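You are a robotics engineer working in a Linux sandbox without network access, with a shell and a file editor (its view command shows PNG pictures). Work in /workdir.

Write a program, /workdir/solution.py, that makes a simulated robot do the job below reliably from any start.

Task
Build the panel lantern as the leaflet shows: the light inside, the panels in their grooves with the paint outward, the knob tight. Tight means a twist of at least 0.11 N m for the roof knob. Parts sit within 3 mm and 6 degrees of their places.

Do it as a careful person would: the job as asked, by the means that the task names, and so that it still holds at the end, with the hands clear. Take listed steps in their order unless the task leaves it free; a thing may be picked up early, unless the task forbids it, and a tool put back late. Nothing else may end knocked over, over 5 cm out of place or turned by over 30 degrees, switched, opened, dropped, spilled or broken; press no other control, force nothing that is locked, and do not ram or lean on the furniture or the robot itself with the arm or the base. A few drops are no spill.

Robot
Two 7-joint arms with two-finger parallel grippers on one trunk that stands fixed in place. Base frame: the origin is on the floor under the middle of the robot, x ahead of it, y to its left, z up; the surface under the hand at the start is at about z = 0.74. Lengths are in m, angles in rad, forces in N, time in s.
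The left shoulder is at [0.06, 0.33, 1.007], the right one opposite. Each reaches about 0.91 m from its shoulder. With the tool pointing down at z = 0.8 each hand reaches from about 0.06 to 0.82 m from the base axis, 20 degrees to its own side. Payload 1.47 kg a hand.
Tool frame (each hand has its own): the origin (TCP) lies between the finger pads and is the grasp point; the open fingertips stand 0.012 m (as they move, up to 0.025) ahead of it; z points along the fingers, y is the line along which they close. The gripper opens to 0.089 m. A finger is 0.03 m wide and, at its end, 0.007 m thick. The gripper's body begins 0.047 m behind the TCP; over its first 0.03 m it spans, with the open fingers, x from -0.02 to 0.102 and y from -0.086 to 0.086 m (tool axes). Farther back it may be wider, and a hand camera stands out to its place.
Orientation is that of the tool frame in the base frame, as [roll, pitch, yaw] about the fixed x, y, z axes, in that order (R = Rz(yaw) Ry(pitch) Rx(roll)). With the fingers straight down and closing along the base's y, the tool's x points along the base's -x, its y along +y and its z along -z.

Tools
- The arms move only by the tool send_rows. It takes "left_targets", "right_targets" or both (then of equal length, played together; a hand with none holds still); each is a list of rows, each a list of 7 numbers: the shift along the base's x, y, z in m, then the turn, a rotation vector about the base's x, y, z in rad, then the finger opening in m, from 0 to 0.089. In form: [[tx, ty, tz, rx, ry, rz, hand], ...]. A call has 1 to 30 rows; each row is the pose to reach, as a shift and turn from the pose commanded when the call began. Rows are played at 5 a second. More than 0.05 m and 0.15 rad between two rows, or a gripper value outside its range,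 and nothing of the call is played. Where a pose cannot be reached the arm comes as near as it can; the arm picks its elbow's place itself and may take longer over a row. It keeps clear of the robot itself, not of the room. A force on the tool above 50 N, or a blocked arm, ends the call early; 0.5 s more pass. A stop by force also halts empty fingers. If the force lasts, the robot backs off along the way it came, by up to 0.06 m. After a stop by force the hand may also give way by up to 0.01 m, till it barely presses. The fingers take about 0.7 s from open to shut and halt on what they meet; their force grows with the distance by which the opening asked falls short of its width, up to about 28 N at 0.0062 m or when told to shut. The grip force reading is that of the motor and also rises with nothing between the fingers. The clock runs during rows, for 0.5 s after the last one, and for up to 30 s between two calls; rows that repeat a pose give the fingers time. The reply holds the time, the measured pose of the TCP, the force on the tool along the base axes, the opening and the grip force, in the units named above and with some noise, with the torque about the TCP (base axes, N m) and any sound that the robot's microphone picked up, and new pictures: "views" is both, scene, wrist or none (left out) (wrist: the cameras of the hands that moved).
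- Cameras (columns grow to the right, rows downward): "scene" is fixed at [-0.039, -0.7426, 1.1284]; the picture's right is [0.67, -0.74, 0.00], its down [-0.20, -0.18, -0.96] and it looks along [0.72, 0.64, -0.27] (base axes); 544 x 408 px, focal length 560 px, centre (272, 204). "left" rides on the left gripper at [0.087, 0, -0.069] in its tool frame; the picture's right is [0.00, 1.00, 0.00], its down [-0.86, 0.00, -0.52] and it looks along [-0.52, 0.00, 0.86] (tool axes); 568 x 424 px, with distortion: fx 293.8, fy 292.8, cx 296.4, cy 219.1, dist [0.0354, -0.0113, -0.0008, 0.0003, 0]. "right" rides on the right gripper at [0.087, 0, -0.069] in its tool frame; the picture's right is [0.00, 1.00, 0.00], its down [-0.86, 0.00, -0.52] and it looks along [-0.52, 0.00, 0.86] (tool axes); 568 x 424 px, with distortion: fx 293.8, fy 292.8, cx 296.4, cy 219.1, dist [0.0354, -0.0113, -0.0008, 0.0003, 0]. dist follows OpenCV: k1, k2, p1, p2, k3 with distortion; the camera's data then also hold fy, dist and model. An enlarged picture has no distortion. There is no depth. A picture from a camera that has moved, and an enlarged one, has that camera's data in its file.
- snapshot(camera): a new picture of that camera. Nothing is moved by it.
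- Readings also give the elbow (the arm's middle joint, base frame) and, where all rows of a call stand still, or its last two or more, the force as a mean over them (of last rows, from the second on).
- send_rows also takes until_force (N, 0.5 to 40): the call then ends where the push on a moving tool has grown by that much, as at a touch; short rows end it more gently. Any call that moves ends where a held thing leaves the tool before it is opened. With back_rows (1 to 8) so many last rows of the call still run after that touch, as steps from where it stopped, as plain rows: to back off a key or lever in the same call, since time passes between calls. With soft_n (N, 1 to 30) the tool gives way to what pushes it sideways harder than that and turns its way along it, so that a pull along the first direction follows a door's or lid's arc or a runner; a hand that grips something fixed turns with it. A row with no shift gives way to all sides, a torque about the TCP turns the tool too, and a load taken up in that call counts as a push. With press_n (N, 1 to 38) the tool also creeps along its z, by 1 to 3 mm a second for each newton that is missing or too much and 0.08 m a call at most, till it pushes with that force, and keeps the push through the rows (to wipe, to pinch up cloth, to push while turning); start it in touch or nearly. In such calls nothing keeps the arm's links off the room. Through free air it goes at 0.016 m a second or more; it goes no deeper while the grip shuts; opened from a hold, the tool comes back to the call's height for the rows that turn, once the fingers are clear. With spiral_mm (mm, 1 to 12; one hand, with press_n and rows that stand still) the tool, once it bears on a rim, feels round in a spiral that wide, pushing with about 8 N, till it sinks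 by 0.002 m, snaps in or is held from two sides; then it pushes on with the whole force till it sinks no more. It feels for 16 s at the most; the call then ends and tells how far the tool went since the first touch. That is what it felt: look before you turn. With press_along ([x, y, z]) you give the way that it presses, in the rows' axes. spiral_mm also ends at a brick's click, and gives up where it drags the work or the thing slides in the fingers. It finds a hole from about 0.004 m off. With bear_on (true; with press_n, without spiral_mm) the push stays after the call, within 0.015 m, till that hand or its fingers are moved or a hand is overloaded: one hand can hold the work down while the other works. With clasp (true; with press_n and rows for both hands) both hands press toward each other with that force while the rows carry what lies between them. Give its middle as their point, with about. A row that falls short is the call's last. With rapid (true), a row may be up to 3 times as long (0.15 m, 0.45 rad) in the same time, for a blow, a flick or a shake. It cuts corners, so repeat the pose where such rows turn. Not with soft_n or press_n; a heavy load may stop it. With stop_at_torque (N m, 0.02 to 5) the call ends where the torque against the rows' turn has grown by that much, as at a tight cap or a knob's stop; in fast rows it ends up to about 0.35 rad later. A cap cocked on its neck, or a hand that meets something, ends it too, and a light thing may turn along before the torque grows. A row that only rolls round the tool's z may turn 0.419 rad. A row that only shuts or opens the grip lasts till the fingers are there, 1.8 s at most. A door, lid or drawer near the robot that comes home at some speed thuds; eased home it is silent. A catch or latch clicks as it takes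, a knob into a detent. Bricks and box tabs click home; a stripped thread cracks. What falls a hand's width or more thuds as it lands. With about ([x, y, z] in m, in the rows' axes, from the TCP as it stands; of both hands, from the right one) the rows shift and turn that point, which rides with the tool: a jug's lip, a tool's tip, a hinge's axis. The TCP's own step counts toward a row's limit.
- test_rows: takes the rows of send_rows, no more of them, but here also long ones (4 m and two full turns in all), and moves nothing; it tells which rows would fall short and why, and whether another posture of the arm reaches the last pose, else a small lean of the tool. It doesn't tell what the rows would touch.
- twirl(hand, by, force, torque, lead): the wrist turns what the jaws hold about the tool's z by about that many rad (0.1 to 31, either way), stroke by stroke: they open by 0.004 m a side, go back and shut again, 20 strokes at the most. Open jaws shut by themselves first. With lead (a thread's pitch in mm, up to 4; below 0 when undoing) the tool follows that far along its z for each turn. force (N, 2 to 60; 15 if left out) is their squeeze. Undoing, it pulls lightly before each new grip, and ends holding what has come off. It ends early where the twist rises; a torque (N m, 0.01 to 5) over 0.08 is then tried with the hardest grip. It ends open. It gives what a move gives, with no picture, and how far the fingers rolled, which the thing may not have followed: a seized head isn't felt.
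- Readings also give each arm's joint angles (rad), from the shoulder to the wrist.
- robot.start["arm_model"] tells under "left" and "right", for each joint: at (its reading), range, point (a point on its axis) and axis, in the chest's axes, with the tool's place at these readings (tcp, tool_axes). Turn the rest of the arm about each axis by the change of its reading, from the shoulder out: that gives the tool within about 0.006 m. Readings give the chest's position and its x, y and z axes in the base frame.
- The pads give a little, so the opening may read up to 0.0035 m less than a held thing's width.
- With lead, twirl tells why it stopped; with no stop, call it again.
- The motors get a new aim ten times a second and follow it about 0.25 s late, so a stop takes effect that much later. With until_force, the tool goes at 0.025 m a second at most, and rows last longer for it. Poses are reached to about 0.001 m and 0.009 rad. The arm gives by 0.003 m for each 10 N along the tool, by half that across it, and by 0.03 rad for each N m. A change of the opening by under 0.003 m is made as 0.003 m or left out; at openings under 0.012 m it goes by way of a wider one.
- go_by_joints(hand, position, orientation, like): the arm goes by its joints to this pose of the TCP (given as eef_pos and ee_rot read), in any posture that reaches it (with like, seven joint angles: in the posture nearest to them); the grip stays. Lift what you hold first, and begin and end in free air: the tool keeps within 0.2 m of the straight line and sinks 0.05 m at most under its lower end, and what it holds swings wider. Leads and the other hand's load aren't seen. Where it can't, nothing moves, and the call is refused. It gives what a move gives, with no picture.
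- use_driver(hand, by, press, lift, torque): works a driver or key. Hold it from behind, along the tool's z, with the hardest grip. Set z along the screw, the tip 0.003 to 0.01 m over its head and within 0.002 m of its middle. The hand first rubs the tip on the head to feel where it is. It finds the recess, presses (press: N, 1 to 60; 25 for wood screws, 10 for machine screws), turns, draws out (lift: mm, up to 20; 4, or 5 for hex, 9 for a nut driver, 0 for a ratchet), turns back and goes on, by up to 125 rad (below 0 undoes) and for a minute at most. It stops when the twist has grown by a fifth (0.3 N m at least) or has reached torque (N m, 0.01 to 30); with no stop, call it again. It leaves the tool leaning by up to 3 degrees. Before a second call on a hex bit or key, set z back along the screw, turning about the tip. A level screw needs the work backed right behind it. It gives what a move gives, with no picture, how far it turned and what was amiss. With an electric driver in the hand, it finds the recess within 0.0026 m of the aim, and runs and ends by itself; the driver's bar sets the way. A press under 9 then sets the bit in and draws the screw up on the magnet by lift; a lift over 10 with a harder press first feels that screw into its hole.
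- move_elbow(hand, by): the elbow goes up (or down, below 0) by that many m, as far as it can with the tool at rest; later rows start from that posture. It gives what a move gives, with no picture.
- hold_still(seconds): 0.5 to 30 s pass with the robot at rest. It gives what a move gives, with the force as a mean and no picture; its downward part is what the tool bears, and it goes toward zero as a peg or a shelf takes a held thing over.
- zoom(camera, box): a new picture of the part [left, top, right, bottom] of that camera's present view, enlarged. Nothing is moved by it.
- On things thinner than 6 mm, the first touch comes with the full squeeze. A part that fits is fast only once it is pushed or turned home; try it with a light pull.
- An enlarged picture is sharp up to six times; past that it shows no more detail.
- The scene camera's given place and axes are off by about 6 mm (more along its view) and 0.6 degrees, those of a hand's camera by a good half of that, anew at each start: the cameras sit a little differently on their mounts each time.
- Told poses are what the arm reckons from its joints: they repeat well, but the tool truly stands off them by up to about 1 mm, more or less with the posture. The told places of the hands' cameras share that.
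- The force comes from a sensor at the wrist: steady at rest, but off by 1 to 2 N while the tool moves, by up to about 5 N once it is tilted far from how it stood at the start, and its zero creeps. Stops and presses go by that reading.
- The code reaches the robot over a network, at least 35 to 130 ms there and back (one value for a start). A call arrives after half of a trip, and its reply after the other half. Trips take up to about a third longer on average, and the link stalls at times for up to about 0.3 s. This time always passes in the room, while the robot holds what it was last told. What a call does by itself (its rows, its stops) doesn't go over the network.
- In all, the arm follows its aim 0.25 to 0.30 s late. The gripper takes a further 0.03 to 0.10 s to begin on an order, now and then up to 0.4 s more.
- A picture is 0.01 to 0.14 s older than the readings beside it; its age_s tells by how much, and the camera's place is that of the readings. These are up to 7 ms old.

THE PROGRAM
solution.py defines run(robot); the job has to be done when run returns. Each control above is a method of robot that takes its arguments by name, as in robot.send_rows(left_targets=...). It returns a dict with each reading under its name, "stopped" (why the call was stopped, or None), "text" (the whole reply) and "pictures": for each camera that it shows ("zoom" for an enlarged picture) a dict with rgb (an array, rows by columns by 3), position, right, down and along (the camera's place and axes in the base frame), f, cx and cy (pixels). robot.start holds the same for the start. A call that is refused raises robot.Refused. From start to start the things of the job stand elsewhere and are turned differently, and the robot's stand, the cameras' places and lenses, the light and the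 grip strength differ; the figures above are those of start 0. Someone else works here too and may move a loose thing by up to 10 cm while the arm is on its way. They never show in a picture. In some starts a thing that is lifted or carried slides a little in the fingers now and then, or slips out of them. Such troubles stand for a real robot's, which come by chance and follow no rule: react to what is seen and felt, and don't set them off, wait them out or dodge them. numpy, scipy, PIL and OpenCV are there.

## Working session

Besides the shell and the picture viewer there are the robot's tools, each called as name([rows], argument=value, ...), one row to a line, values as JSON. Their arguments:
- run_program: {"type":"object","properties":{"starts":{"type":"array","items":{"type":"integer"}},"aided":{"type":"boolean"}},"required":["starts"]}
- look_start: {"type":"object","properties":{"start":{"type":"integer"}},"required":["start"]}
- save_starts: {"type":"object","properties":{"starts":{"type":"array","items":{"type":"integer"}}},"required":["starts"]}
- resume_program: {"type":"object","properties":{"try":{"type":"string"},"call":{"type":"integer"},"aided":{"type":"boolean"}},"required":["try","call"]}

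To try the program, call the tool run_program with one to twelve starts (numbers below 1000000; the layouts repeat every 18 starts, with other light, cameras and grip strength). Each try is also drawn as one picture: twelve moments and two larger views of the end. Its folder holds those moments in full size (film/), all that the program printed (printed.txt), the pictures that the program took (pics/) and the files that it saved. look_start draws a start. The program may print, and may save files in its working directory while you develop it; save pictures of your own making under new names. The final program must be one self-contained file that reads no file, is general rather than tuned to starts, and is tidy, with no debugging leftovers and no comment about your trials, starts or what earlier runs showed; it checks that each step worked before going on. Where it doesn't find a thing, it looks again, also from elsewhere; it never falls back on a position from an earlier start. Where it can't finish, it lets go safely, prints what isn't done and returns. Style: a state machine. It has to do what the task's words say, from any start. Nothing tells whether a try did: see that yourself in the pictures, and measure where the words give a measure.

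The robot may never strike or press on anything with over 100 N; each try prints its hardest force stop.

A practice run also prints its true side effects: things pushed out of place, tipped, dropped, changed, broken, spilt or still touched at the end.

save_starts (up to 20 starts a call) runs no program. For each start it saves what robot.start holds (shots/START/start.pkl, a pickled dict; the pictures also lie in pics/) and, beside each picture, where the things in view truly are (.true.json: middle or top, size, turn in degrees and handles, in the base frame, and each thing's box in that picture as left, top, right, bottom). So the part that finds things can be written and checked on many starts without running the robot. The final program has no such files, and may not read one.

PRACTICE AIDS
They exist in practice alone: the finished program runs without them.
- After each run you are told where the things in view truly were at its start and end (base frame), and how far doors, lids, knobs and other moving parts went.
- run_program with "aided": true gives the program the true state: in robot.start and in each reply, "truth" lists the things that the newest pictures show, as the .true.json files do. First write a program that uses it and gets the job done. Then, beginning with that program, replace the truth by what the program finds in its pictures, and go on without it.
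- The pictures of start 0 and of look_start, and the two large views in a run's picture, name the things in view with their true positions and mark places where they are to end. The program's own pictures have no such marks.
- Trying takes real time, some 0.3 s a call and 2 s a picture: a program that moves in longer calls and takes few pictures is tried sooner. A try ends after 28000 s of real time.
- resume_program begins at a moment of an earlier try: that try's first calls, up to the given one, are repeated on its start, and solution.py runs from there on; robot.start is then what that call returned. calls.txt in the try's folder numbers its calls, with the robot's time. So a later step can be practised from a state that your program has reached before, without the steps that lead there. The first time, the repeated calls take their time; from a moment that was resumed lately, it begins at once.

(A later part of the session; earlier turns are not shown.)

```bash
cd /workdir && cat src/70_job.py
```

```text
# ---------------------------------------------------------------- the job

State = enum.Enum('State', 'SURVEY HUNT ARRANGE DRAG CHOOSE NUDGE PICK HAND_OVER ALIGN INSERT GAUGE SCREW RELEASE '
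                           'CHECK RECOVER FINISH END')


class Step(collections.namedtuple('Step', 'name parts host seat')):
    def is_done(self):
        return any(t.seat is not None and length((t.seat - self.seat)[:3, 3]) < MM for t in self.parts)


OVERVIEWS = [(0, 0), (0.07, 0.06), (-0.05, 0.14)]      # ahead, aside
STATIONS = [(0, 30), (70, -5), (-70, -5)]           # turn and tilt of the hand, in degrees, for a fallen part
TWIST = 0.15                                        # N m, for the knob
STANDING = freedom(1.5, 1.5, 0.5, 1, 1, 3)          # a part in a block or in the lantern
TOLERANCE = {LIGHT: 0.35 * MM, POST: 0.25 * MM, PANEL: 0.25 * MM, ROOF: 1 * MM, KNOB: 0.4 * MM}
HOME = {LIGHT: 2.4 * MM, POST: 5 * MM, PANEL: 8 * MM, ROOF: 4 * MM, KNOB: 9.5 * MM}      # a touch lower down means "in"
SEARCH = [(0, 0), (0, 0), (1.8, 0), (-1.8, 0), (0, 1.8), (0, -1.8), (3.2, 1), (-3.2, -1), (2, -2), (-2, 2), (4.5, 0), (-4.5, 0)]


class Job:
    MOST_TROUBLES = 30
    MOST_RETRIES = 10
    MOST_DETOURS = 12

    def __init__(self, robot):
        self.link = Link(robot)
        self.arms = [Arm(self.link, 'left'), Arm(self.link, 'right')]
        self.bench = bench = Bench()
        self.planner = Planner(bench, self.arms)
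        self.steps = ([Step('the light', [bench.light], bench.base, LIGHT_SEAT)]
                      + [Step(f'post {k + 1}', bench.posts, bench.base, m) for k, m in enumerate(POST_SEATS)]
                      + [Step(f'panel {k + 1}', bench.panels, bench.base, m) for k, m in enumerate(PANEL_SEATS)]
                      + [Step('the roof', [bench.roof], bench.base, ROOF_SEAT),
                         Step('the knob', [bench.knob], bench.roof, KNOB_SEAT)])
        self.state = State.SURVEY
        self.move = None
        self.stuck = None           # a part that can't be taken where it lies
        self.troubles = 0
        self.retries = 0            # troubles since the last part went in
        self.detours = 0            # parts set down elsewhere or pushed since then
        self.missing = set()        # parts hunted in vain since then
        self.surveys = 0            # in a row

    def open_steps(self):
        return [step for step in self.steps if not step.is_done()]

    def run(self):
        while self.state is not State.END:
            try:
                self.state = getattr(self, self.state.name.lower())()
            except Trouble as trouble:
                print(f'{self.state.name}: {trouble}')
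                self.troubles += 1
                self.retries += 1
                self.state = State.RECOVER if self.troubles <= self.MOST_TROUBLES else State.FINISH

    # ------------------------------------------------------------ getting about

    def body(self, arm):
        """Points of the hand and of what it holds, in the tool frame."""
        held = [carry(t.local, t.shape.skin) for t in self.bench.all if t.carrier is arm]
        return np.concatenate([hand_skin(arm.opening)] + held)

    def travel(self, arm, goal):
        across, down = self.planner.route(arm, goal, self.body(arm))
        arm.parked = False
        arm.move(*across)
        if down and arm.feel(*down, force=6):
            raise Trouble(f'the {arm.side} hand met something on its way down')

    def unwind(self, arm):
        """Lifts the hand well above all things, and sets the arm's joints there."""
        arm.parked = False
        arm.play(arm.path(self.planner.way_up(arm, arm.aim, self.body(arm)), 0.035))
        heading = arm.bearing(arm.aim[:3, 3])
        high = tool_pose(arm.shoulder + (0.36 * np.cos(heading), 0.36 * np.sin(heading), 0.08), heading, 10 * DEG)
        arm.play(arm.path([shifted(arm.aim, (high - arm.aim)[:3, 3])], 0.035))
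        arm.unwind(high)
        arm.move(high)

    def park(self, arm):
        if not arm.parked:
            if arm.wound_up:
                self.unwind(arm)
            self.travel(arm, tool_pose((0.38, arm.sign * 0.42, 1.08), 0, 30 * DEG))
            arm.parked = True

    def take_turn(self, arm):
        """Gets the other arm out of the way, and this one into shape."""
        self.park(self.arms[arm is self.arms[0]])
        if arm.wound_up and not self.move:
            self.unwind(arm)
        return arm

    def nearest_arm(self, place):
        return self.take_turn(min(self.arms, key=lambda arm: length(place - arm.shoulder)))

    # ------------------------------------------------------------ looking

    def overview(self, ahead=0.0, aside=0.0):
        """One picture from each hand, high above the table."""
        shots = []
        for arm in sorted(self.arms, key=lambda arm: arm.parked):
            view = arm.drawn_in(tool_pose((0.51 + ahead, arm.sign * (0.19 + aside) - 0.06, 1.11), 0, 30 * DEG))
            if arm.table_colour is None:
                arm.unwind(view)
            self.travel(arm, view)
            shots.append(arm.snapshot())
            if arm.table_colour is None:
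                arm.table_colour = shots[-1].table_colour()
        return shots

    def calibrate(self, arm):
        """Finds how the camera sits on the hand, from several views of the base."""
        bench, base, shots = self.bench, self.bench.base, []
        self.take_turn(arm)
        for turn, tilt, distance in ((0, 30, 0.24), (50, 35, 0.22), (90, 5, 0.24), (-45, 30, 0.32), (-90, 10, 0.24)):
            self.travel(arm, self.planner.vantage(arm, base.place, turn * DEG, tilt * DEG, distance))
            shots.append(arm.zoom(base.points, 20))
            result = fit(shots, BASE, upright(*base.place[:2], TABLE_Z, yaw_of(base.pose)), freedom(10, 10, 0, 0, 0, 10),
                         bench.things([base]), 8 * MM, mount_slack=freedom(3, 3, 4, 0.6, 0.6, 0.6))
            if result.share < 0.65:
                arm.mount = np.eye(4)
                raise Trouble(f'the {arm.side} camera does not show the base where it should be')
            base.pose = result.pose
        arm.calibrated = True

    def survey(self):
        """Sees that each loose thing is where it was, and looks for those that are not."""
        bench = self.bench
        shots = self.overview(*OVERVIEWS[self.surveys % len(OVERVIEWS)])
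        self.surveys += 1
        for arm in self.arms[::-1]:
            if not arm.calibrated:
                if not any(bench.find([shot], bench.base) for shot in sorted(shots, key=lambda shot: shot.arm is not arm)):
                    raise Trouble('the base is not seen')
                self.calibrate(arm)
        if bench.table is None:
            bench.outline_table(shots)
        loose = [t for t in bench.all if t.carrier is None and t.shape not in (POST, PANEL) and t not in bench.fallen]
        for thing in loose:
            if thing not in bench.lost and thing.stands and thing is not bench.leaflet:
                fits = [result for result in (bench.fit([shot], thing) for shot in shots) if result.count >= 20]
                if fits and max(result.share for result in fits) < 0.6:
                    bench.lost.add(thing)
        for thing in loose:
            if thing in bench.lost:
                bench.find(shots, thing)
        if not any(post.carrier is bench.post_block for post in bench.posts):
            bench.lost.discard(bench.post_block)
        if bench.lost - bench.fallen and self.surveys % len(OVERVIEWS):
            return State.SURVEY
        if bench.lost - set(bench.parts):
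            raise Trouble('not found: ' + ', '.join(t.shape.name for t in bench.lost))
        self.surveys = 0
        return State.HUNT

    def stereo_views(self, arm, spot, turn, tilt):
        """Five pictures of all round a spot: from one place, and from four sides of there."""
        arm.opening = arm.OPEN
        middle = arm.drawn_in(shifted(self.planner.vantage(arm, spot, turn, tilt, 0.24), 0.03 * UP), 0.04)
        right, down = (middle @ arm.camera)[:3, :2].T
        around, shots = spot + skin(boxes((-100, 100, -100, 100, 0, 0), (0, 0, 0, 0, 0, 100)), 0.1), []
        for by in (0 * UP, down, -down, right, -right):
            self.travel(arm, self.planner.roomy(arm, shifted(middle, 0.04 * by), hand_skin(arm.OPEN)))
            shots.append(arm.zoom(around, 0))
        return shots

    def look_round(self, part, spot, hunches):
        """The pose of a lost part near a spot, from up to three sides, or None."""
        bench, arm = self.bench, self.nearest_arm(spot)
        shots, cloud, best = [], np.zeros((0, 2, 3)), None
        for station, (turn, tilt) in enumerate(STATIONS):
            try:
                views = self.stereo_views(self.take_turn(arm), spot, turn * DEG, tilt * DEG)
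            except Trouble as trouble:
                print(f'HUNT: {trouble}')
                continue
            for thing in bench.things() if not station else ():
                if thing.carrier is not bench.base and views[0].sees(thing.points, ()).mean() > 0.5:
                    bench.refit(views[:3], thing, *((ON_TABLE, 5 * MM) if thing.stands else (STANDING, 2 * MM)))
            shots += views[1:]
            cloud = bench.unexplained(np.concatenate([cloud, point_cloud(views)]))
            merit, best = bench.locate(part, shots, cloud, hunches + [best] * (best is not None))
            if merit > (1, 0.7, 0.45)[station]:
                return best
            if merit > 0.4:
                spot = np.array([*carry(best, part.shape.middle)[:2], spot[2]])
            elif not hunches and not any(len(clump) > 25 and np.ptp(clump[:, 0], axis=0).max() < 0.2 for clump in clumps(cloud)):
                break
        return None

    def hunt(self):
        """Looks for a lost part where it was last, and then all over the table."""
        bench = self.bench
        part = next((t for t in bench.parts if t in bench.lost - self.missing), None)
        if part is None:
            return State.ARRANGE
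        step = self.open_steps()[0]
        seat = step.host.pose @ step.seat
        spots = sorted(grid((0.54, 0.7), np.arange(-0.5, 0.25, 0.18), TABLE_Z + 0.02).reshape(-1, 3),
                       key=lambda spot: length(spot - part.middle))
        places = [(spot, []) for spot in spots]
        if part in bench.fallen:
            places.insert(0, (np.array([*part.middle[:2], TABLE_Z + 0.02]), [seat]))
        if part in bench.fallen and part.origin is not None:
            places[0][1].append(part.origin)
            places.insert(1, (np.array([*part.origin[:2, 3], TABLE_Z + 0.02]), [part.origin]))
        for spot, hunches in places:
            m = self.look_round(part, spot, hunches)
            if m is not None:
                bench.lost.discard(part)
                bench.fallen.discard(part)
                part.pose = m
                if part in step.parts and part is not bench.knob and alike(part.shape, m, seat, 2.5 * MM):
                    part.build_in(step.host, step.seat)
                return State.HUNT
        print(f'A {part.shape.name} is not found.')
        self.missing.add(part)
        return State.HUNT

    def miss(self, part):
        """A part is not where it was: a survey finds it if it has only been slid along, else a hunt."""
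        if self.retries or not part.stands or part.shape is POST:
            self.bench.lose(part)
        raise Trouble(f'the {part.shape.name} is not where it was')

    def study(self, part):
        """Looks at a part from near by: where it is, and how its grooves or its paint face."""
        bench, arm = self.bench, self.nearest_arm(part.place)
        middle = carry(part.pose, (0, 0, 0.6 * part.shape.height))
        if part.shape is PANEL:
            middle += 0.1 * part.pose[:3, 1] * np.sign(part.pose[:3, 1] @ (arm.inward(part.pose) + 3 * UP))
        self.travel(arm, self.planner.vantage(arm, middle, (0, 25, -25)[self.retries % 3] * DEG))
        if part.carrier and not bench.refit([arm.zoom(part.carrier.points, 20)], part.carrier, ON_TABLE, 5 * MM):
            raise Trouble(f'the {part.carrier.shape.name} is not where it was')
        shot = arm.zoom(part.points, 15)
        if not bench.refit([shot], part, *((ON_TABLE, 5 * MM) if part.stands else (STANDING, 2.5 * MM))):
            self.miss(part)
        if part.shape is POST:
            part.pose = grooves_ahead(shot, part.pose)
        if part.shape is PANEL:
            part.pose = paint_ahead(shot, part.pose, bench.things([part]))

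    def look_at_held(self, shot):
        """Measures how the part sits in the fingers; it may have slid or swung."""
        move = self.move
        part, pads = move.part, move.grasp.pads
        slack = move.grasp.slack
        if move.gauged:
            slack = np.array([2 * MM, *slack[1:] * (1, 0, 1, 0.25, 1)])
        others = self.bench.things([part, move.host])
        shape = PANEL_END_ON if part.shape is PANEL and move.grasp.width < 0.01 else part.shape
        slides = [(aside, 0, 0) for aside in (0, 2, -2)] + [(0, down, 0) for down in np.arange(2, move.grasp.overlap / MM, 2)]
        if shape is not PANEL_END_ON:
            slides += [(0, 0, swing) for swing in (4, -4, 8, -8, 14, -14, 22, -22)]
        guesses = (shifted(part.pose @ pads @ pose((0, aside * MM, 0), (0, swing * DEG, 0)) @ inverse(pads), -down * MM * UP)
                   for aside, down, swing in slides)
        result = best_fit([shot], shape, guesses, slack, others, (2 if part.shape is PANEL else 3.5) * MM, pads)
        if result.share >= 0.5:
            move.gauged &= length(result.pose[:3, 3] - part.place) < 2 * MM
            part.pose = result.pose
        elif move.host or move.is_empty:
            raise Trouble(f'the {part.shape.name} is not seen in the fingers')

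    def look_at_seat(self, shot):
        """Measures where the part has to go."""
        move, bench = self.move, self.bench
        if move.host is None:
            return move.seat
        in_view = len(visible_edges(shot, move.host.shape, move.host.pose, [move.part])[0]) >= 20
        if in_view and not bench.refit([shot], move.host, freedom(3, 3, 0.7, 0, 0, 2), 5 * MM) and move.is_first:
            raise Trouble(f'the {move.host.shape.name} is not where it was')
        target = move.target
        if move.part.shape is PANEL and move.host is bench.base:
            grooves = []
            for side in (-1, 1):
                post = min(bench.posts, key=lambda t: length(t.place - carry(target, (side * 43 * MM, 0, 0))))
                top = carry(post.pose, np.array([(*corner, 104) for corner in GROOVED]) * MM)
                if shot.sees(top, bench.things([post])).mean() > 0.25:
                    bench.refit([shot], post, freedom(0.5, 0.5, 0.2, 0.4, 0.4, 1.5), 1.2 * MM)
                grooves.append(min(carry(post.pose, np.array([(6, 0, 104), (0, 6, 104)]) * MM),
                                   key=lambda p: length((p - target[:3, 3])[:2])))
< truncated lines 286-328 >
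...= path + [path[-1] + 7 * MM * way / length(way)]
        if arm.play([shifted(start, place - path[0]) for place in places], until_force=10):
            raise Trouble('the base does not slide')
        arm.move(shifted(arm.aim, 0.04 * UP - 4 * MM * way / length(way)))
        base.pose = shifted(base.pose, way)
        self.travel(arm, self.planner.vantage(arm, base.place))
        if not bench.find([arm.snapshot()], base, base.place[:2] - 0.03, base.place[:2] + 0.03):
            raise Trouble('the base is not seen after sliding it')
        return State.ARRANGE

    # ------------------------------------------------------------ one part after the other

    def choose(self):
        """Takes the next step's nearest part, a stray one first; it is stood up first if it can't go in as it lies."""
        if not self.open_steps():
            return State.FINISH
        step, planner = self.open_steps()[0], self.planner
        parts = [t for t in step.parts if t.seat is None and t not in self.bench.lost]
        if not parts:
            return State.HUNT if self.bench.lost - self.missing else State.FINISH
        for part in sorted(parts, key=lambda t: (t.carrier is not None,
                                                 min(length(t.place - arm.shoulder) for arm in self.arms))):
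            is_upright = lean_of(part.pose) < 10 * DEG
            if is_upright or part.shape is PANEL:
                self.study(part)
            self.move = ((is_upright or part.shape is not POST) and planner.move_in(part, step.host, step.seat)
                         or part.shape is PANEL and planner.move_by_both(part, step.host, step.seat)
                         or planner.move_aside(part))
            if self.move:
                break
        self.stuck = parts[0]
        self.detours += not self.move or (self.move.then or self.move).host is not step.host
        return State.FINISH if self.detours > self.MOST_DETOURS else State.PICK if self.move else State.NUDGE

    def nudge(self):
        """Slides a part that can't be taken where it lies into the open, feeling for the ground on the way."""
        part, plan = self.stuck, self.planner.nudge(self.stuck)
        if plan is None:
            self.bench.lose(part)
            raise Trouble(f'there is no way to take the {part.shape.name}')
        arm, start, way = plan
        self.take_turn(arm).opening = 0.0
        self.travel(arm, shifted(start, 0.01 * UP))
        self.bench.lose(part)
        for _ in range(3):
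            if arm.feel(shifted(arm.aim, -14 * MM * UP), force=3, step=MM):
                arm.move(shifted(arm.aim, 0.8 * MM * UP))
            if arm.feel(shifted(arm.aim, way / 3), force=4):
                break
        arm.move(shifted(arm.aim, -5 * MM * way / length(way) + 2 * MM * UP))
        part.pose = shifted(part.pose, (arm.aim - start)[:3, 3] * (1, 1, 0))
        return State.SURVEY

    def pick(self):
        move, bench = self.move, self.bench
        part, grasp, arm = move.part, move.grasp, self.take_turn(move.arm)
        back = way_back(part.pose @ grasp.tool)
        arm.opening = grasp.opening
        self.travel(arm, arm.drawn_in(shifted(part.pose @ grasp.tool, 0.04 * back), 0.003))
        shot = arm.zoom(part.points, 40 if part.carrier else 10)
        if part.carrier:
            bench.refit([shot], part.carrier, freedom(3, 3, 0, 0, 0, 1), 4 * MM)
        if not bench.refit([shot], part, *((ON_TABLE, 4 * MM) if part.stands else (STANDING, 2.5 * MM))):
            self.miss(part)
        goal = part.pose @ grasp.tool
        if arm.feel(shifted(goal, 0.03 * back), goal, force=6) and length((arm.pose - goal)[:3, 3]) > 2.5 * MM:
            arm.move(shifted(arm.aim, 0.025 * back))
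            self.miss(part)
        by_edges = part.shape is PANEL and grasp.width > 0.07       # they are reached by feeling for what it lies on
        if by_edges:
            reach_out = (tip_ahead(grasp.width) - tip_ahead(grasp.opening)) * -goal[2, 2]
            arm.feel(shifted(goal, -(reach_out + 5 * MM) * back), force=3, step=MM)
            arm.move(shifted(arm.aim, (reach_out + 0.4 * MM) * back))
        arm.set_fingers(grasp.width - 8 * MM if by_edges else 0)
        if move.is_empty or arm.gap > grasp.width + 2 * MM:
            arm.set_fingers(grasp.opening)
            arm.move(shifted(arm.aim, 0.025 * back))
            self.miss(part)
        if part is bench.knob and length(part.place - carry(bench.roof.pose, KNOB_SEAT[:3, 3])) < 8 * MM:
            self.unscrew()
        part.origin = part.pose
        move.take_hold()
        arm.move(shifted(arm.aim, 0.022 * back), step=8 * MM)
        return State.ALIGN

    def hand_over(self):
        """Holds the part out for the other hand, and lets go once that has it."""
        move, then = self.move, self.move.then
        part, giver, taker = move.part, move.arm, then.arm

        def before_grip(distance):
            return part.pose @ then.grasp.tool @ pose((0, 0, -distance))

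        self.travel(giver, move.seat @ inverse(part.local))
        self.look_at_held(giver.zoom(part.points))
        taker.opening = then.grasp.opening
        self.travel(taker, before_grip(0.1))
        taker.move(before_grip(0.04), step=0.02)
        self.bench.refit([taker.zoom(part.points)], part, freedom(1, 1, 1, 1, 1, 1), 2.5 * MM)
        if not taker.feel(before_grip(0.03), before_grip(0), force=4):
            taker.set_fingers(0)
        if then.is_empty or taker.gap > then.grasp.width + 2 * MM:
            taker.set_fingers(then.grasp.opening)
            taker.move(taker.aim @ pose((0, 0, -0.1)), step=0.02)
            raise Trouble(f'the {taker.side} hand did not get the {part.shape.name}')
        then.take_hold()
        self.move = then
        giver.set_fingers(move.grasp.opening)
        giver.move(giver.aim @ pose((0, 0, -0.08)), step=0.02)
        return State.ALIGN

    def unscrew(self):
        arm = self.move.arm
        for _ in range(5):
            arm.twirl(-31, 0.3)
            if arm.gap < self.move.grasp.width + 2 * MM:
                arm.opening = 0.0
                return
        raise Trouble('the knob does not come off')

    def align(self):
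        """Brings the part just above its seat, by pictures that show both."""
        move = self.move
        part, arm = move.part, self.take_turn(move.arm)
        if move.then:
            return State.HAND_OVER
        foot = part.shape.skin[part.shape.skin[:, 2] == 0]
        tolerance = TOLERANCE[part.shape] if move.host else 2 * MM
        hover = shifted(move.target @ inverse(part.local), (move.entry + 4 * MM) * UP)
        if length((hover - arm.aim)[:2, 3]) > 0.015 or arm.aim[2, 3] > hover[2, 3] + 0.04:
            arm.parked = False
            arm.move(*self.planner.route(arm, hover, self.body(arm))[0])
        for _ in range(5):
            around = carry(move.target, skin(boxes((-54, 54, -40, 40, 0, 0))) + move.entry * UP)
            shot = arm.zoom(np.concatenate([part.points, around]))
            self.look_at_held(shot)
            move.goal = self.look_at_seat(shot) @ inverse(part.local)
            search = tolerance * np.array([*SEARCH[move.tries], 0]) @ upright(0, 0, 0, tool_angles(move.goal)[0])[:3, :3].T
            hover = shifted(move.goal, (move.entry + 3 * MM) * UP + search)
            off = carry(hover @ part.local, foot) - carry(part.pose, foot)
            inside = off[:, 2].min() > 6 * MM and np.abs(off[:, :2]).max() < 2 * MM
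            if inside or np.abs(off[:, :2]).max() < 1.4 * tolerance and np.abs(off[:, 2]).max() < 2 * MM:
                break
            if off[:, 2].min() < -8 * MM:
                way = [m for m in self.planner.way_up(arm, hover, self.body(arm))[::-1] if m[2, 3] < arm.aim[2, 3]]
                if arm.feel(*way, shifted(hover, 2 * MM * UP), force=4):
                    self.count_try()
                    return State.GAUGE if move.host else State.INSERT
            else:
                arm.home_in(hover, carry(part.local, foot), tolerance)
        return State.INSERT

    def height_left(self):
        return self.move.arm.pose[2, 3] - self.move.goal[2, 3]

    def at_height(self, height):
        """The pose straight above or below the present one that leaves the part so high over its seat."""
        return shifted(self.move.arm.aim, (height - self.height_left()) * UP)

    def insert(self):
        """Lowers the part till it touches, and tells by the height whether it is in."""
        move, arm = self.move, self.move.arm
        if move.host is None:
            arm.feel(self.at_height(-0.015), force=3, step=2 * MM)
            return State.RELEASE
        home = HOME[move.part.shape]
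        touched = self.height_left() > move.entry and arm.feel(self.at_height(move.entry - 4 * MM), force=3, step=MM)
        for force in (4, 7):
            if not touched or home <= self.height_left() < move.entry - 3 * MM:
                touched = arm.feel(self.at_height(-7 * MM), force=force, step=3 * MM)
        if touched and self.height_left() < home:
            return State.SCREW if move.host is self.bench.roof else State.RELEASE
        self.count_try()
        if not move.gauged or abs(self.height_left() - move.entry) > 1.5 * MM:
            return State.GAUGE
        arm.move(self.at_height(move.entry + 0.028), step=0.015)
        return State.ALIGN

    def count_try(self):
        self.move.tries += 1
        if self.move.tries == len(SEARCH):
            raise Trouble(f'the {self.move.part.shape.name} does not go in')

    def gauge(self):
        """Touches down beside the seat, which tells how far the part hangs down."""
        move, arm, part = self.move, self.move.arm, self.move.part
        above = self.at_height(max(self.height_left(), move.entry) + 8 * MM)
        beside = shifted(above, 7.5 * MM * above[:3, 1])
        arm.move(above, beside, step=0.015)
        if not arm.feel(self.at_height(move.entry - 12 * MM), force=3, step=2 * MM):
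            raise Trouble(f'the {part.shape.name} does not touch down where it should')
        part.pose = shifted(part.pose, (move.entry - self.height_left()) * UP)
        move.gauged = True
        arm.move(beside, shifted(above, 0.02 * UP), step=0.015)
        return State.ALIGN

    def screw(self):
        """Runs the knob down lightly, so that the lantern does not turn along, and then draws it tight."""
        move, bench, arm = self.move, self.bench, self.move.arm
        tight = False
        for _ in range(7):
            tight = arm.twirl(31, 0.07) and arm.twirl(1, TWIST)
            if tight:
                break
        move.part.build_in(bench.roof, KNOB_SEAT)
        self.move = None
        shot = arm.zoom(bench.roof.points)
        turned = [bench.roof.pose @ upright(0, 0, 0, turn * DEG) for turn in (-5, 0, -10, -15, -20)]    # it gives a little
        roof = best_fit([shot], ROOF, turned, ON_TABLE, [bench.knob])
        if roof.share > 0.6:
            bench.base.pose = roof.pose @ inverse(bench.roof.local)
        seen = roof.share > 0.6 and bench.refit([shot], bench.knob, freedom(0.3, 0.3, 4, 0.1, 0.1, 0), 5 * MM)
        if not (tight and seen and length((bench.knob.local - KNOB_SEAT)[:3, 3]) < 2.5 * MM):
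            bench.lose(bench.knob)
            raise Trouble('the knob is not tight in its place')
        return State.CHOOSE

    def release(self):
        move = self.move
        part, arm = move.part, move.arm
        if part.shape is POST and move.host is self.bench.base:
            outward = move.target[:3, :3] @ (-1, -1, 0)
            arm.move(shifted(arm.aim, 0.8 * MM * outward + 0.5 * MM * UP))
        part.ride_with(move.host)
        arm.set_fingers(move.grasp.width + 0.014)
        arm.move(shifted(arm.aim, 0.025 * way_back(arm.aim)), step=0.012)
        part.local = move.seat
        if move.host is self.bench.base:
            part.build_in(move.host, move.seat)
            return State.CHECK
        self.move = None
        if move.host is None and not part.stands:
            self.bench.lose(part)
        return State.HUNT

    def check(self):
        """Sees that the new part sits in its seat."""
        bench, part, arm = self.bench, self.move.part, self.move.arm
        self.move = None
        for turn, tilt in ((0, 30), (50, 15), (-50, 15)):
            self.travel(arm, self.planner.vantage(arm, bench.base.place + 0.1 * UP, turn * DEG, tilt * DEG, 0.18))
            shot = arm.zoom(np.concatenate([part.points, bench.base.points]))
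            if bench.refit([shot], bench.base) and bench.refit([shot], part, STANDING, 2 * MM):
                self.retries, self.detours, self.missing = 0, 0, set()
                return State.CHOOSE
        bench.lose(part)
        raise Trouble(f'the {part.shape.name} is not seen in its place')

    def recover(self):
        """Looks round anew; a part that is still in the hand gets a second try, and is then set down first."""
        move, self.move = self.move, None
        if move and move.part.carrier is move.arm and not move.is_empty:
            self.move = self.move_on(move)
        if not self.move:
            self.let_go()
        return State.FINISH if self.retries >= self.MOST_RETRIES else State.ALIGN if self.move else State.SURVEY

    def move_on(self, move):
        arm, part = move.arm, move.part
        arm.play(arm.path(self.planner.way_up(arm, arm.aim, self.body(arm)) or [arm.aim], 0.02))
        if move.is_first:
            move.tries, move.gauged, move.is_first = 0, False, False
            return move
        grasp = move.grasp._replace(tool=inverse(part.local))
        return self.planner.move_aside(part, grasp, slots=move.host is self.bench.base)

    def let_go(self):
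        """Sets down on the table whatever a hand still holds, if only by its flame, peg or stud."""
        for part in [t for t in self.bench.parts if t.carrier in self.arms]:
            arm = part.carrier
            with contextlib.suppress(Trouble):
                arm.set_fingers(0)
                if arm.gap > 2 * MM:
                    part.pose = shifted(part.pose, -0.02 * UP)
                    for _, spot in self.planner.free_spots(part, arm, np.zeros((0, 3)))[:1]:
                        above = shifted(arm.aim, (spot - part.middle) * (1, 1, 0))
                        arm.move(*self.planner.route(arm, above, self.body(arm))[0])
                    arm.feel(shifted(arm.aim, (TABLE_Z - 0.03 - part.points[:, 2].min()) * UP), force=3)
                    arm.set_fingers(arm.gap + 0.014)
            self.bench.lose(part)

    def finish(self):
        self.let_go()
        for arm in self.arms:
            try:
                self.park(arm)
            except Trouble as trouble:
                print(f'FINISH: {trouble}')
        left = ', '.join(step.name for step in self.open_steps())
        print(f'Not done: {left}.' if left else 'The lantern is built.')
        return State.END


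def run(robot):
    Job(robot).run()
```

```bash
cd /workdir && sed -n 284,330p src/70_job.py; cat src/60_plan.py
```

```text
                grooves.append(min(carry(post.pose, np.array([(6, 0, 104), (0, 6, 104)]) * MM),
                                   key=lambda p: length((p - target[:3, 3])[:2])))
            (x, y, _), (dx, dy, _) = np.mean(grooves, axis=0), grooves[1] - grooves[0]
            target = upright(x, y, target[2, 3], np.arctan2(dy, dx))
        return target

    # ------------------------------------------------------------ bringing the base within reach

    def arrange(self):
        bench, planner = self.bench, self.planner
        built = [t for t in bench.parts if t.seat is not None]
        if planner.base_spare(bench.base.pose) > (-0.004 if built else 0.006) or len(built) > 1:
            return State.CHOOSE
        if bench.light in built:
            bench.light.ride_with(None)
        swept = np.concatenate([bench.base.points[::7] + place - bench.base.place for place in planner.base_path()])
        for thing in (bench.light, bench.knob):
            if thing.carrier is None and thing not in bench.lost and distance_to(swept, thing.pose, thing.shape.solids).min() < 0.015:
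                self.study(thing)
                self.move = planner.move_aside(thing, keep_off=swept)
                if self.move is None:
                    raise Trouble(f'the {thing.shape.name} is in the way of the base')
                return State.PICK
        return State.DRAG

    def drag(self):
        """Slides the base by shut fingers in its recess."""
        bench, base, arm = self.bench, self.bench.base, self.nearest_arm(self.bench.base.place)
        path = self.planner.base_path()

        def in_recess(place, tilt):
            m = tool_pose(place + UP * (16 * MM + 9 * MM * np.sin(tilt)), arm.bearing(base.place), tilt)
            return shifted(m, -tip_ahead(0) * m[:3, 2])

        tilt = next((t for t in (0, 10 * DEG, 20 * DEG) if arm.reaches(shifted(in_recess(base.place, t), 0.04 * UP), 0.004)),
                    30 * DEG)
        arm.opening = 0.0
        self.travel(arm, shifted(in_recess(base.place, tilt), 0.04 * UP))
        if not bench.refit([arm.zoom(base.points, 20)], base):
            raise Trouble('the base is not where it was')
        floor = in_recess(base.place, tilt)
        if not arm.feel(shifted(floor, -9 * MM * UP), force=4, step=2 * MM) or arm.pose[2, 3] > floor[2, 3] + 3 * MM:
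            raise Trouble('the fingers did not find the recess')
        start, way = shifted(arm.aim, 2 * MM * UP), path[-1] - path[0]
        places = path + [path[-1] + 7 * MM * way / length(way)]
        if arm.play([shifted(start, place - path[0]) for place in places], until_force=10):
            raise Trouble('the base does not slide')

# ---------------------------------------------------------------- planning

MEETING_PLACE = (0.45, 0, 1.03)


class Move:
    """A part on its way to a seat: a pose in the frame of `host`, or in the base frame if that is None."""

    def __init__(self, part, arm, grasp, host, seat, entry, then=None):
        self.part, self.arm, self.grasp, self.host, self.seat, self.entry = part, arm, grasp, host, seat, entry
        self.then = then                    # the move of the other hand, if that takes the part over at the seat
        self.tries = 0                      # at the seat
        self.is_first = True                # no trouble has come up yet
        self.gauged = False                 # whether a touch has told how far the part hangs down
        self.goal = None                    # the tool's pose once the part is seated

    @property
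    def is_empty(self):
        return self.arm.gap < self.grasp.width - 3.6 * MM

    @property
    def target(self):
        return self.host.pose @ self.seat if self.host else self.seat

    def take_hold(self):
        """Notes where the part is in the hand: the pads have centred it, but not drawn it along."""
        off = carry(inverse(self.arm.pose) @ self.part.pose, self.grasp.tool[:3, 3])
        self.part.carrier, self.part.local = self.arm, pose(off * (1, 0, 1)) @ inverse(self.grasp.tool)


class Planner:
    def __init__(self, bench, arms):
        self.bench, self.arms = bench, arms

    def roomy(self, arm, m, body):
        """The pose, drawn toward the shoulder until it is in reach and the body is clear of the leaflet."""
        m, leaflet = arm.drawn_in(m), self.bench.leaflet
        while leaflet not in self.bench.lost and distance_to(
                carry(m, body[::3]), leaflet.pose, leaflet.shape.solids).min() < 0.012:
            m = shifted(m, 0.006 * arm.inward(m))
        return m

    def way_up(self, arm, m, body):
        """Poses that lead from m up until the body (points in the tool frame) is above all things."""
        rise = self.bench.free_height() - carry(m, body)[:, 2].min()
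        if rise <= 0:
            return []
        return [arm.drawn_in(shifted(m, UP * h), 0.003) for h in np.linspace(0, rise, int(rise / 0.03) + 2)[1:]]

    def route(self, arm, goal, body):
        """Two lists of poses from where the hand is to the goal: up and across above all things, then down."""
        up, down = self.way_up(arm, arm.aim, body), self.way_up(arm, goal, body)[::-1] + [goal]
        across = arm.line(([arm.aim] + up)[-1], down[0], 0.035)
        return up + [self.roomy(arm, m, body) for m in across[:-1]] + down[:1], down[1:]

    def vantage(self, arm, point, turn=0.0, tilt=30 * DEG, distance=0.22):
        """A pose above all things from which the camera sees the point."""
        m, body = arm.looking_at(point, arm.bearing(point) + turn, tilt, distance), hand_skin(arm.opening)
        return self.roomy(arm, shifted(m, UP * max(0, self.bench.free_height() - carry(m, body)[:, 2].min())), body)

    @staticmethod
    def strain(arm, m, rise):
        """How awkward it is for the arm to work between a pose and `rise` above it."""
        low, high = arm.posture(m), arm.posture(shifted(m, UP * rise))
        spare = min(low.spare, high.spare)
        if spare < 0.004 or abs(low.twist) > arm.MOST_TWIST or low.bend < 0.05 or m[2, 2] > -0.45:
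            return np.inf
        return 0.06 * low.twist ** 2 + 15 * max(0, 0.03 - spare) + 3 * max(0, 0.3 - low.bend)

    def is_clear(self, arm, part, grasp, m, entry, margin):
        """Whether there is room at a tool pose and up from it: for the hand, and beyond `entry` for the part."""
        hand = np.concatenate([hand_skin(grasp.opening), skin(finger_boxes(grasp.width))])
        load = carry(inverse(grasp.tool), part.shape.skin)
        near = [shifted(m, step * way_back(m)) for step in (0, 0.015, 0.03)]
        return all(self.bench.is_free(carry(tool, hand), part).all()
                   and (tool[2, 3] - m[2, 3] < entry + 0.014 or self.bench.room(carry(tool, load), [part]) > margin)
                   for tool in near + self.way_up(arm, near[-1], np.concatenate([hand, load])))

    def can_pick(self, arm, part, grasp):
        """Whether there is room to take the part and to lift it, out of a slot or groove too."""
        margin = min(-1.8 * MM, self.bench.room(part.points[part.points[:, 2] > TABLE_Z + 0.035], [part]) - MM)
        return self.is_clear(arm, part, grasp, part.pose @ grasp.tool, 0.016, margin)

    def best_move(self, part, choices, host, seats, entry, holder=None):
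        """The easiest way to take the part to a seat, or None; seats(arm, grasp) lists costs and seats."""
        options = []
        for arm, (index, grasp) in itertools.product([holder] if holder else self.arms, enumerate(choices)):
            pick = 0 if holder else self.strain(arm, part.pose @ grasp.tool, 0.025) + grasp.cost
            for cost, seat in seats(arm, grasp) if pick < np.inf else ():
                move = Move(part, arm, grasp, host, seat, entry)
                cost += pick + self.strain(arm, move.target @ grasp.tool, entry + 0.012)
                if cost < np.inf:
                    options.append((cost, index, move))
        can_pick = functools.cache(lambda arm, k: holder or self.can_pick(arm, part, choices[k]))
        fits_in = (move for _, index, move in sorted(options, key=lambda option: option[0]) if can_pick(move.arm, index))
        return next((move for move in itertools.islice(fits_in, 300) if self.is_clear(
            move.arm, part, move.grasp, move.target @ move.grasp.tool, entry, 2 * MM)), None)

    def move_in(self, part, host, seat, choices=None, holder=None):
        """A move that builds the part in."""
        turns = np.arange(0, 2 * np.pi - 0.01, part.shape.period or 30 * DEG)
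        seats = [(0, seat @ upright(0, 0, 0, turn)) for turn in turns]
        return self.best_move(part, choices or FOR_BUILDING[part.shape], host, lambda *_: seats, ENTRY[part.shape], holder)

    def move_to_slot(self, part, choices, holder=None):
        """A move that stands a panel, held by its faces, in its block."""
        def slots(arm, grasp):
            places = [(self.bench.panel_block.pose @ m)[:3, 3] for m in PANEL_SLOTS if grasp.width < 0.01]
            return [(4 * length(place - arm.shoulder), m @ upright(0, 0, 0, turn))
                    for m, place in zip(PANEL_SLOTS, places) for turn in (0, np.pi) if length(place - part.place) > 0.02]

        return self.best_move(part, choices, self.bench.panel_block, slots, 14 * MM, holder)

    def meeting(self, giver, grasp, then):
        """The cost and the move that bring a part to where in the air it passes most easily from hand to hand."""
        leans, options = np.arange(-45, 46, 15) * DEG, []
        for heading, tilt, roll in itertools.product(np.arange(24) * 15 * DEG, leans, leans):
            taking = tool_pose(MEETING_PLACE, heading, tilt, roll)
            giving = taking @ inverse(then.grasp.tool) @ grasp.tool
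            apart = giver.sign * (taking - giving)[1, 2]        # each hand comes from its own side
            if apart > 0.8:
                cost = self.strain(giver, giving, 0) + self.strain(then.arm, taking, 0) + max(giving[2, 2], taking[2, 2])
                options.append((3 * cost - apart, giving @ inverse(grasp.tool)))
        cost, m = min(options, key=lambda option: option[0], default=(np.inf, None))
        return cost, Move(then.part, giver, grasp, None, m, 0, then)

    def move_by_both(self, part, host, seat):
        """A move in which one hand takes a panel as it lies, and the other takes it over as building needs."""
        options, choices = [], self.grasps_anyhow(part)
        for (giver, taker), hold in itertools.product(itertools.permutations(self.arms), FOR_BUILDING[PANEL]):
            then = self.move_in(part, host, seat, [hold], taker) or self.move_to_slot(part, [hold], taker)
            for grasp in choices if then else ():
                room = distance_to(carry(hold.tool, hand_skin(hold.opening)), grasp.tool, hand_boxes(grasp.opening)).min()
                cost = self.strain(giver, part.pose @ grasp.tool, 0.025) + grasp.cost + 0.5 * (then.host is not host)
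                if room > 8 * MM and cost < np.inf:
                    options.append((cost + 4 * abs(grasp.pads[2, 3] - PANEL.middle[2]), giver, grasp, then))
        best, least = None, np.inf
        fits = (option for option in sorted(options, key=lambda option: option[0]) if self.can_pick(option[1], part, option[2]))
        for cost, giver, grasp, then in itertools.islice(fits, 16):
            more, move = self.meeting(giver, grasp, then)
            if cost + more < least:
                best, least = move, cost + more
        return best

    def grasps_anyhow(self, part):
        """Ways to take a part as it lies, each with as much of it between the pads as there is room for."""
        m, shape, out = part.pose, part.shape, []
        level = upright(0, 0, 0, 0 if shape.period else np.arctan2(m[2, 1], m[2, 0]))
        shifts = np.array([(aside, 0, depth) for depth in range(-12, 15) for aside in (0, 5, -5, 10, -10)]) * MM
        for family, (places, *sizes) in enumerate(FOR_MOVING[shape]):
            width, opening, half = np.array(sizes) * MM
            tips = np.array([(x * MM, side * (gap / 2 + out), tip_ahead(gap)) for out in (7 * MM, 0)
                             for gap in (width, opening) for x in (-15, 0, 15) for side in (1, -1)]) + shifts[:, None]
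            for pads, tilt in itertools.product(level @ places, np.arange(-180, 180, 10) * DEG):
                tool = tool_at(pads, width, tilt, 0)
                if (m @ tool)[2, 2] > -0.55:
                    continue
                free = self.bench.is_free(carry(m @ tool, tips.reshape(-1, 3)), part).reshape(len(shifts), -1).all(1)
                free &= distance_to(tips[:, :12].reshape(-1, 3), inverse(tool), shape.solids).reshape(-1, 12).min(1) > MM
                axis = carry(inverse(tool) @ pads, np.linspace(-half, half, 25)[:, None] * UP) - shifts[:, None]
                behind_tips = tip_ahead(width) - axis[..., 2]
                held = ((np.abs(axis[..., 0]) < 14 * MM) & (behind_tips > 0) & (behind_tips < 0.03)).mean(1)
                merit = free * held * (1 + 30 * np.minimum(shifts[:, 2], half / 2) - 10 * np.abs(shifts[:, 0]))
                best = merit.argmax()
                tool = tool @ pose(shifts[best])
                if merit[best] > 0.15 and distance_to(shape.skin, tool, hand_boxes(opening)).min() > 0.5 * MM:
                    cost = 0.2 * family + 2 * (1 + (m @ tool)[2, 2]) + (m @ tool)[2, 1] ** 2 + 1.2 * (1.3 - merit[best])
                    out.append(Grasp(tool, pads, width, opening, 2 * half * held[best], freedom(2, 1.5, 2, 1, 3, 1), cost))
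        return out

    def free_spots(self, part, arm, keep_off):
        """Costs and places of a few spots on the table, near the part and with room round them."""
        bench, radius = self.bench, max(part.shape.radius, part.shape.height / 2)
        places = grid(np.arange(0.42, 0.72, 0.02), np.arange(-0.56, 0.34, 0.02), TABLE_Z).reshape(-1, 3)
        rooms = np.minimum(bench.gaps(places + 0.01 * UP, [part], 0.2),
                           np.linalg.norm((places[:, None] - keep_off)[..., :2], axis=2).min(1, initial=1)) - radius
        spots = []
        for place, room in zip(places, rooms):
            edge = bench.inside_table(place[None]) - radius
            if room > 0.01 and edge > 0.005 and length((place - arm.shoulder)[:2]) < 0.63:
                cramped = max(0, 0.06 - room) + max(0, 0.04 - edge)
                if part.shape is PANEL:     # either hand may have to take it from there
                    cramped += max(0, max(length((place - other.shoulder)[:2]) for other in self.arms) - 0.63)
                spots.append((2 * length((place - part.middle)[:2]) + 10 * cramped, place))
        chosen = []
        for cost, place in sorted(spots, key=lambda spot: spot[0]):
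            if len(chosen) < 3 and all(length(place - other) > 0.05 for _, other in chosen):
                chosen.append((cost, place))
        return chosen

    def move_aside(self, part, grasp=None, keep_off=np.zeros((0, 3)), slots=True):
        """A move that leaves the part upright where it is easy to take, or else lying so that it can be stood up."""
        shape, choices = part.shape, [grasp] if grasp else self.grasps_anyhow(part)
        holder = part.carrier if grasp else None
        spots = {arm: self.free_spots(part, arm, keep_off) for arm in self.arms}

        def standing(arm, _):
            return [(cost, upright(*place, yaw)) for cost, place in spots[arm] for yaw in np.arange(12) * 30 * DEG]

        def leaning(arm, grasp):
            rolls = (35, -35) if grasp.width < 0.01 else [0]
            for tilt, roll in itertools.product((0, 25, -25, 55, -55), rolls):
                m = tool_pose((0, 0, 0), 0, tilt * DEG, roll * DEG) @ inverse(grasp.tool)
                lowest = min(carry(m, shape.skin)[:, 2].min(),
                             carry(m @ grasp.tool, hand_skin(grasp.width))[:, 2].min() - 0.5 * MM)
                m = shifted(m, carry(m, shape.middle) * (-1, -1, 0) - lowest * UP)
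                for (cost, place), turn in itertools.product(spots[arm], np.arange(-120, 121, 40) * DEG):
                    if lean_of(m) < RIGHTS_ITSELF[shape]:
                        cost += 2 * lean_of(m)
                    else:
                        cost += 4 + 3 * abs(lean_of(m) - QUARTER) + abs(wrap(np.arctan2(m[1, 2], m[0, 2]) + turn))
                    yield cost, upright(*place, arm.bearing(place) + turn) @ m

        if shape is PANEL:
            move = slots and self.move_to_slot(part, choices, holder)
        else:
            move = self.best_move(part, choices, None, standing, 4 * MM, holder)
        return move or self.best_move(part, choices, None, leaning, 4 * MM, holder)

    def ways_out(self, part):
        """Level shifts that would bring a part into the open, the best first."""
        bench, points, options = self.bench, part.points[::2] + 3 * MM * UP, []
        before, low = np.minimum(bench.gaps(points, [part]), 2 * MM), part.points[:, 2].min()
        for angle, far in itertools.product(np.arange(16) * 22.5 * DEG, (0.03, 0.06, 0.09, 0.13)):
            way = far * np.array([np.cos(angle), np.sin(angle), 0])
            spot = (part.middle + way) * (1, 1, 0)
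            floor = low if bench.room([spot + (low - 6 * MM) * UP], [part]) < -3 * MM else TABLE_Z
            outline = (points + way) * (1, 1, 0) + (floor + 0.02) * UP
            rub = max((before - bench.gaps(points + share * way, [part])).max() for share in np.arange(0.01, far + MM, 0.01) / far)
            if bench.inside_table(outline[::5]) > 0.005 and rub < 4 * MM:
                room = 8 * bench.room(outline, [part], 0.02) + 5 * bench.room([spot + (floor + 0.09) * UP], [part], 0.1)
                remote = max(0, min(length((spot - arm.shoulder)[:2]) for arm in self.arms) - 0.62)
                options.append((far - room + 50 * rub + 3 * remote, way))
        return [way for _, way in sorted(options, key=lambda option: option[0])]

    def hooks(self, part, heading):
        """Poses of the shut fingers with one corner in a panel's heart, leaning so as to draw it toward the heading."""
        heart = carry(part.pose, (0, 0, 47 * MM))
        floor = TABLE_Z + 22 * MM * (self.bench.room([heart - 8 * MM * UP], [part]) < -2 * MM)
        for turn, lean, side in itertools.product((0, 40, -40, 80, -80), (25, 40), (0, 1)):
            m = tool_pose((0, 0, 0), heading + (turn + 180 * side) * DEG, (2 * side - 1) * lean * DEG)
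            corner = carry(m, ((15 - 30 * side) * MM, 0, tip_ahead(0))) + 5 * MM * m[:3, 2] * (1, 1, 0)
            if abs(part.pose[2, 1]) > 0.75 and abs(part.pose[:3, 1] @ m[:3, 2]) < 0.98:
                yield shifted(m, (*heart[:2], max(floor + MM, heart[2] - 5 * MM)) - corner)

    def pushes(self, part, heading):
        """Poses of the shut fingers just behind a part that is to go toward the heading."""
        ahead, fingers = np.array([np.cos(heading), np.sin(heading), 0]), finger_boxes(0.0)
        leans = ((0, 0), (25, 0), (-25, 0), (0, 20), (0, -20))
        for floor, (tilt, roll), turn in itertools.product(TABLE_Z + np.array([1, 9, 23, 25]) * MM, leans, range(4)):
            m = tool_pose((0, 0, 0), heading + turn * QUARTER, tilt * DEG, roll * DEG)
            m = shifted(m, (part.middle - tip_ahead(0) * m[:3, 2]) * (1, 1, 0) + (floor - carry(m, hand_skin(0.0))[:, 2].min()) * UP)
            if distance_to(part.points, m, fingers).min() < 4 * MM:
                while min(distance_to(part.points, shifted(m, up * UP), fingers).min() for up in (0, 0.02, 0.05, 0.08)) < 4 * MM:
                    m = shifted(m, -2 * MM * ahead)
                if distance_to(part.points, shifted(m, 0.012 * ahead), fingers).min() < -2 * MM:
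                    yield m

    def nudge(self, part):
        """An arm, a pose of its shut fingers at a part, and a level shift that brings the part into the open; or None."""
        hand, arms = hand_skin(0.0), sorted(self.arms, key=lambda arm: length(part.middle - arm.shoulder))
        for way in self.ways_out(part)[:24]:
            heading, way = np.arctan2(way[1], way[0]), way * (1 + 6 * MM / length(way))
            poses = itertools.chain(self.hooks(part, heading) if part.shape is PANEL else (), self.pushes(part, heading))
            for m, arm in ((m, arm) for m in poses for arm in arms):
                tools = [shifted(m, share * way) for share in np.linspace(0, 1, 8)]
                if (all(self.strain(arm, tool, 0.02) < np.inf for tool in tools[::7])
                        and all(self.bench.is_free(carry(tool, hand), part).all() for tool in tools + self.way_up(arm, m, hand))):
                    return arm, m, way
        return None

    def base_spare(self, m):
        """The reach left over for building on a base at this pose."""
        panel_arm = min(self.arms, key=lambda arm: length(self.bench.panel_block.place - arm.shoulder))
        top = m[2, 3] + 0.215
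        spares = [arm.posture(tool_pose((*m[:2, 3], top - 0.02), 0)).spare for arm in self.arms]
        return min(spares + [panel_arm.posture(tool_pose((*(m @ seat)[:2, 3], top), 0)).spare for seat in PANEL_SEATS])

    def base_path(self):
        """The shortest way to slide the base to where both arms can build on it, as places 1 cm apart."""
        bench, step = self.bench, 0.005
        base, small = bench.base, [bench.light, bench.knob]
        movable = [t for t in bench.all if t is base or t.carrier is base or t in small]
        outline = carry(base.pose, skin(boxes((-64, 64, -64, 64, 10, 10)), 10 * MM))
        corners = carry(base.pose, np.array([(*c, 0) for c in rectangle(64, 64)]) * MM)
        queue, done = [(0.0, [(0, 0)])], set()
        while queue:
            cost, path = heapq.heappop(queue)
            if path[-1] in done or cost > 0.4:
                continue
            done.add(path[-1])
            by = np.array([*path[-1], 0]) * step
            room = bench.room(outline + by, movable)
            if len(path) > 1 and (room < 0.002 or bench.inside_table(corners + by) < 0.003):
                continue
            if room > 0.012 and self.base_spare(shifted(base.pose, by)) > 0.016:
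                return [base.place + np.array([*cell, 0]) * step for cell in path]
            for i, j in itertools.product((-1, 0, 1), repeat=2):
                further = step * np.hypot(i, j) * (1 + 150 * max(0, 0.014 - room))
                heapq.heappush(queue, (cost + further, path + [(path[-1][0] + i, path[-1][1] + j)]))
        raise Trouble('there is no room to bring the base within reach')
```

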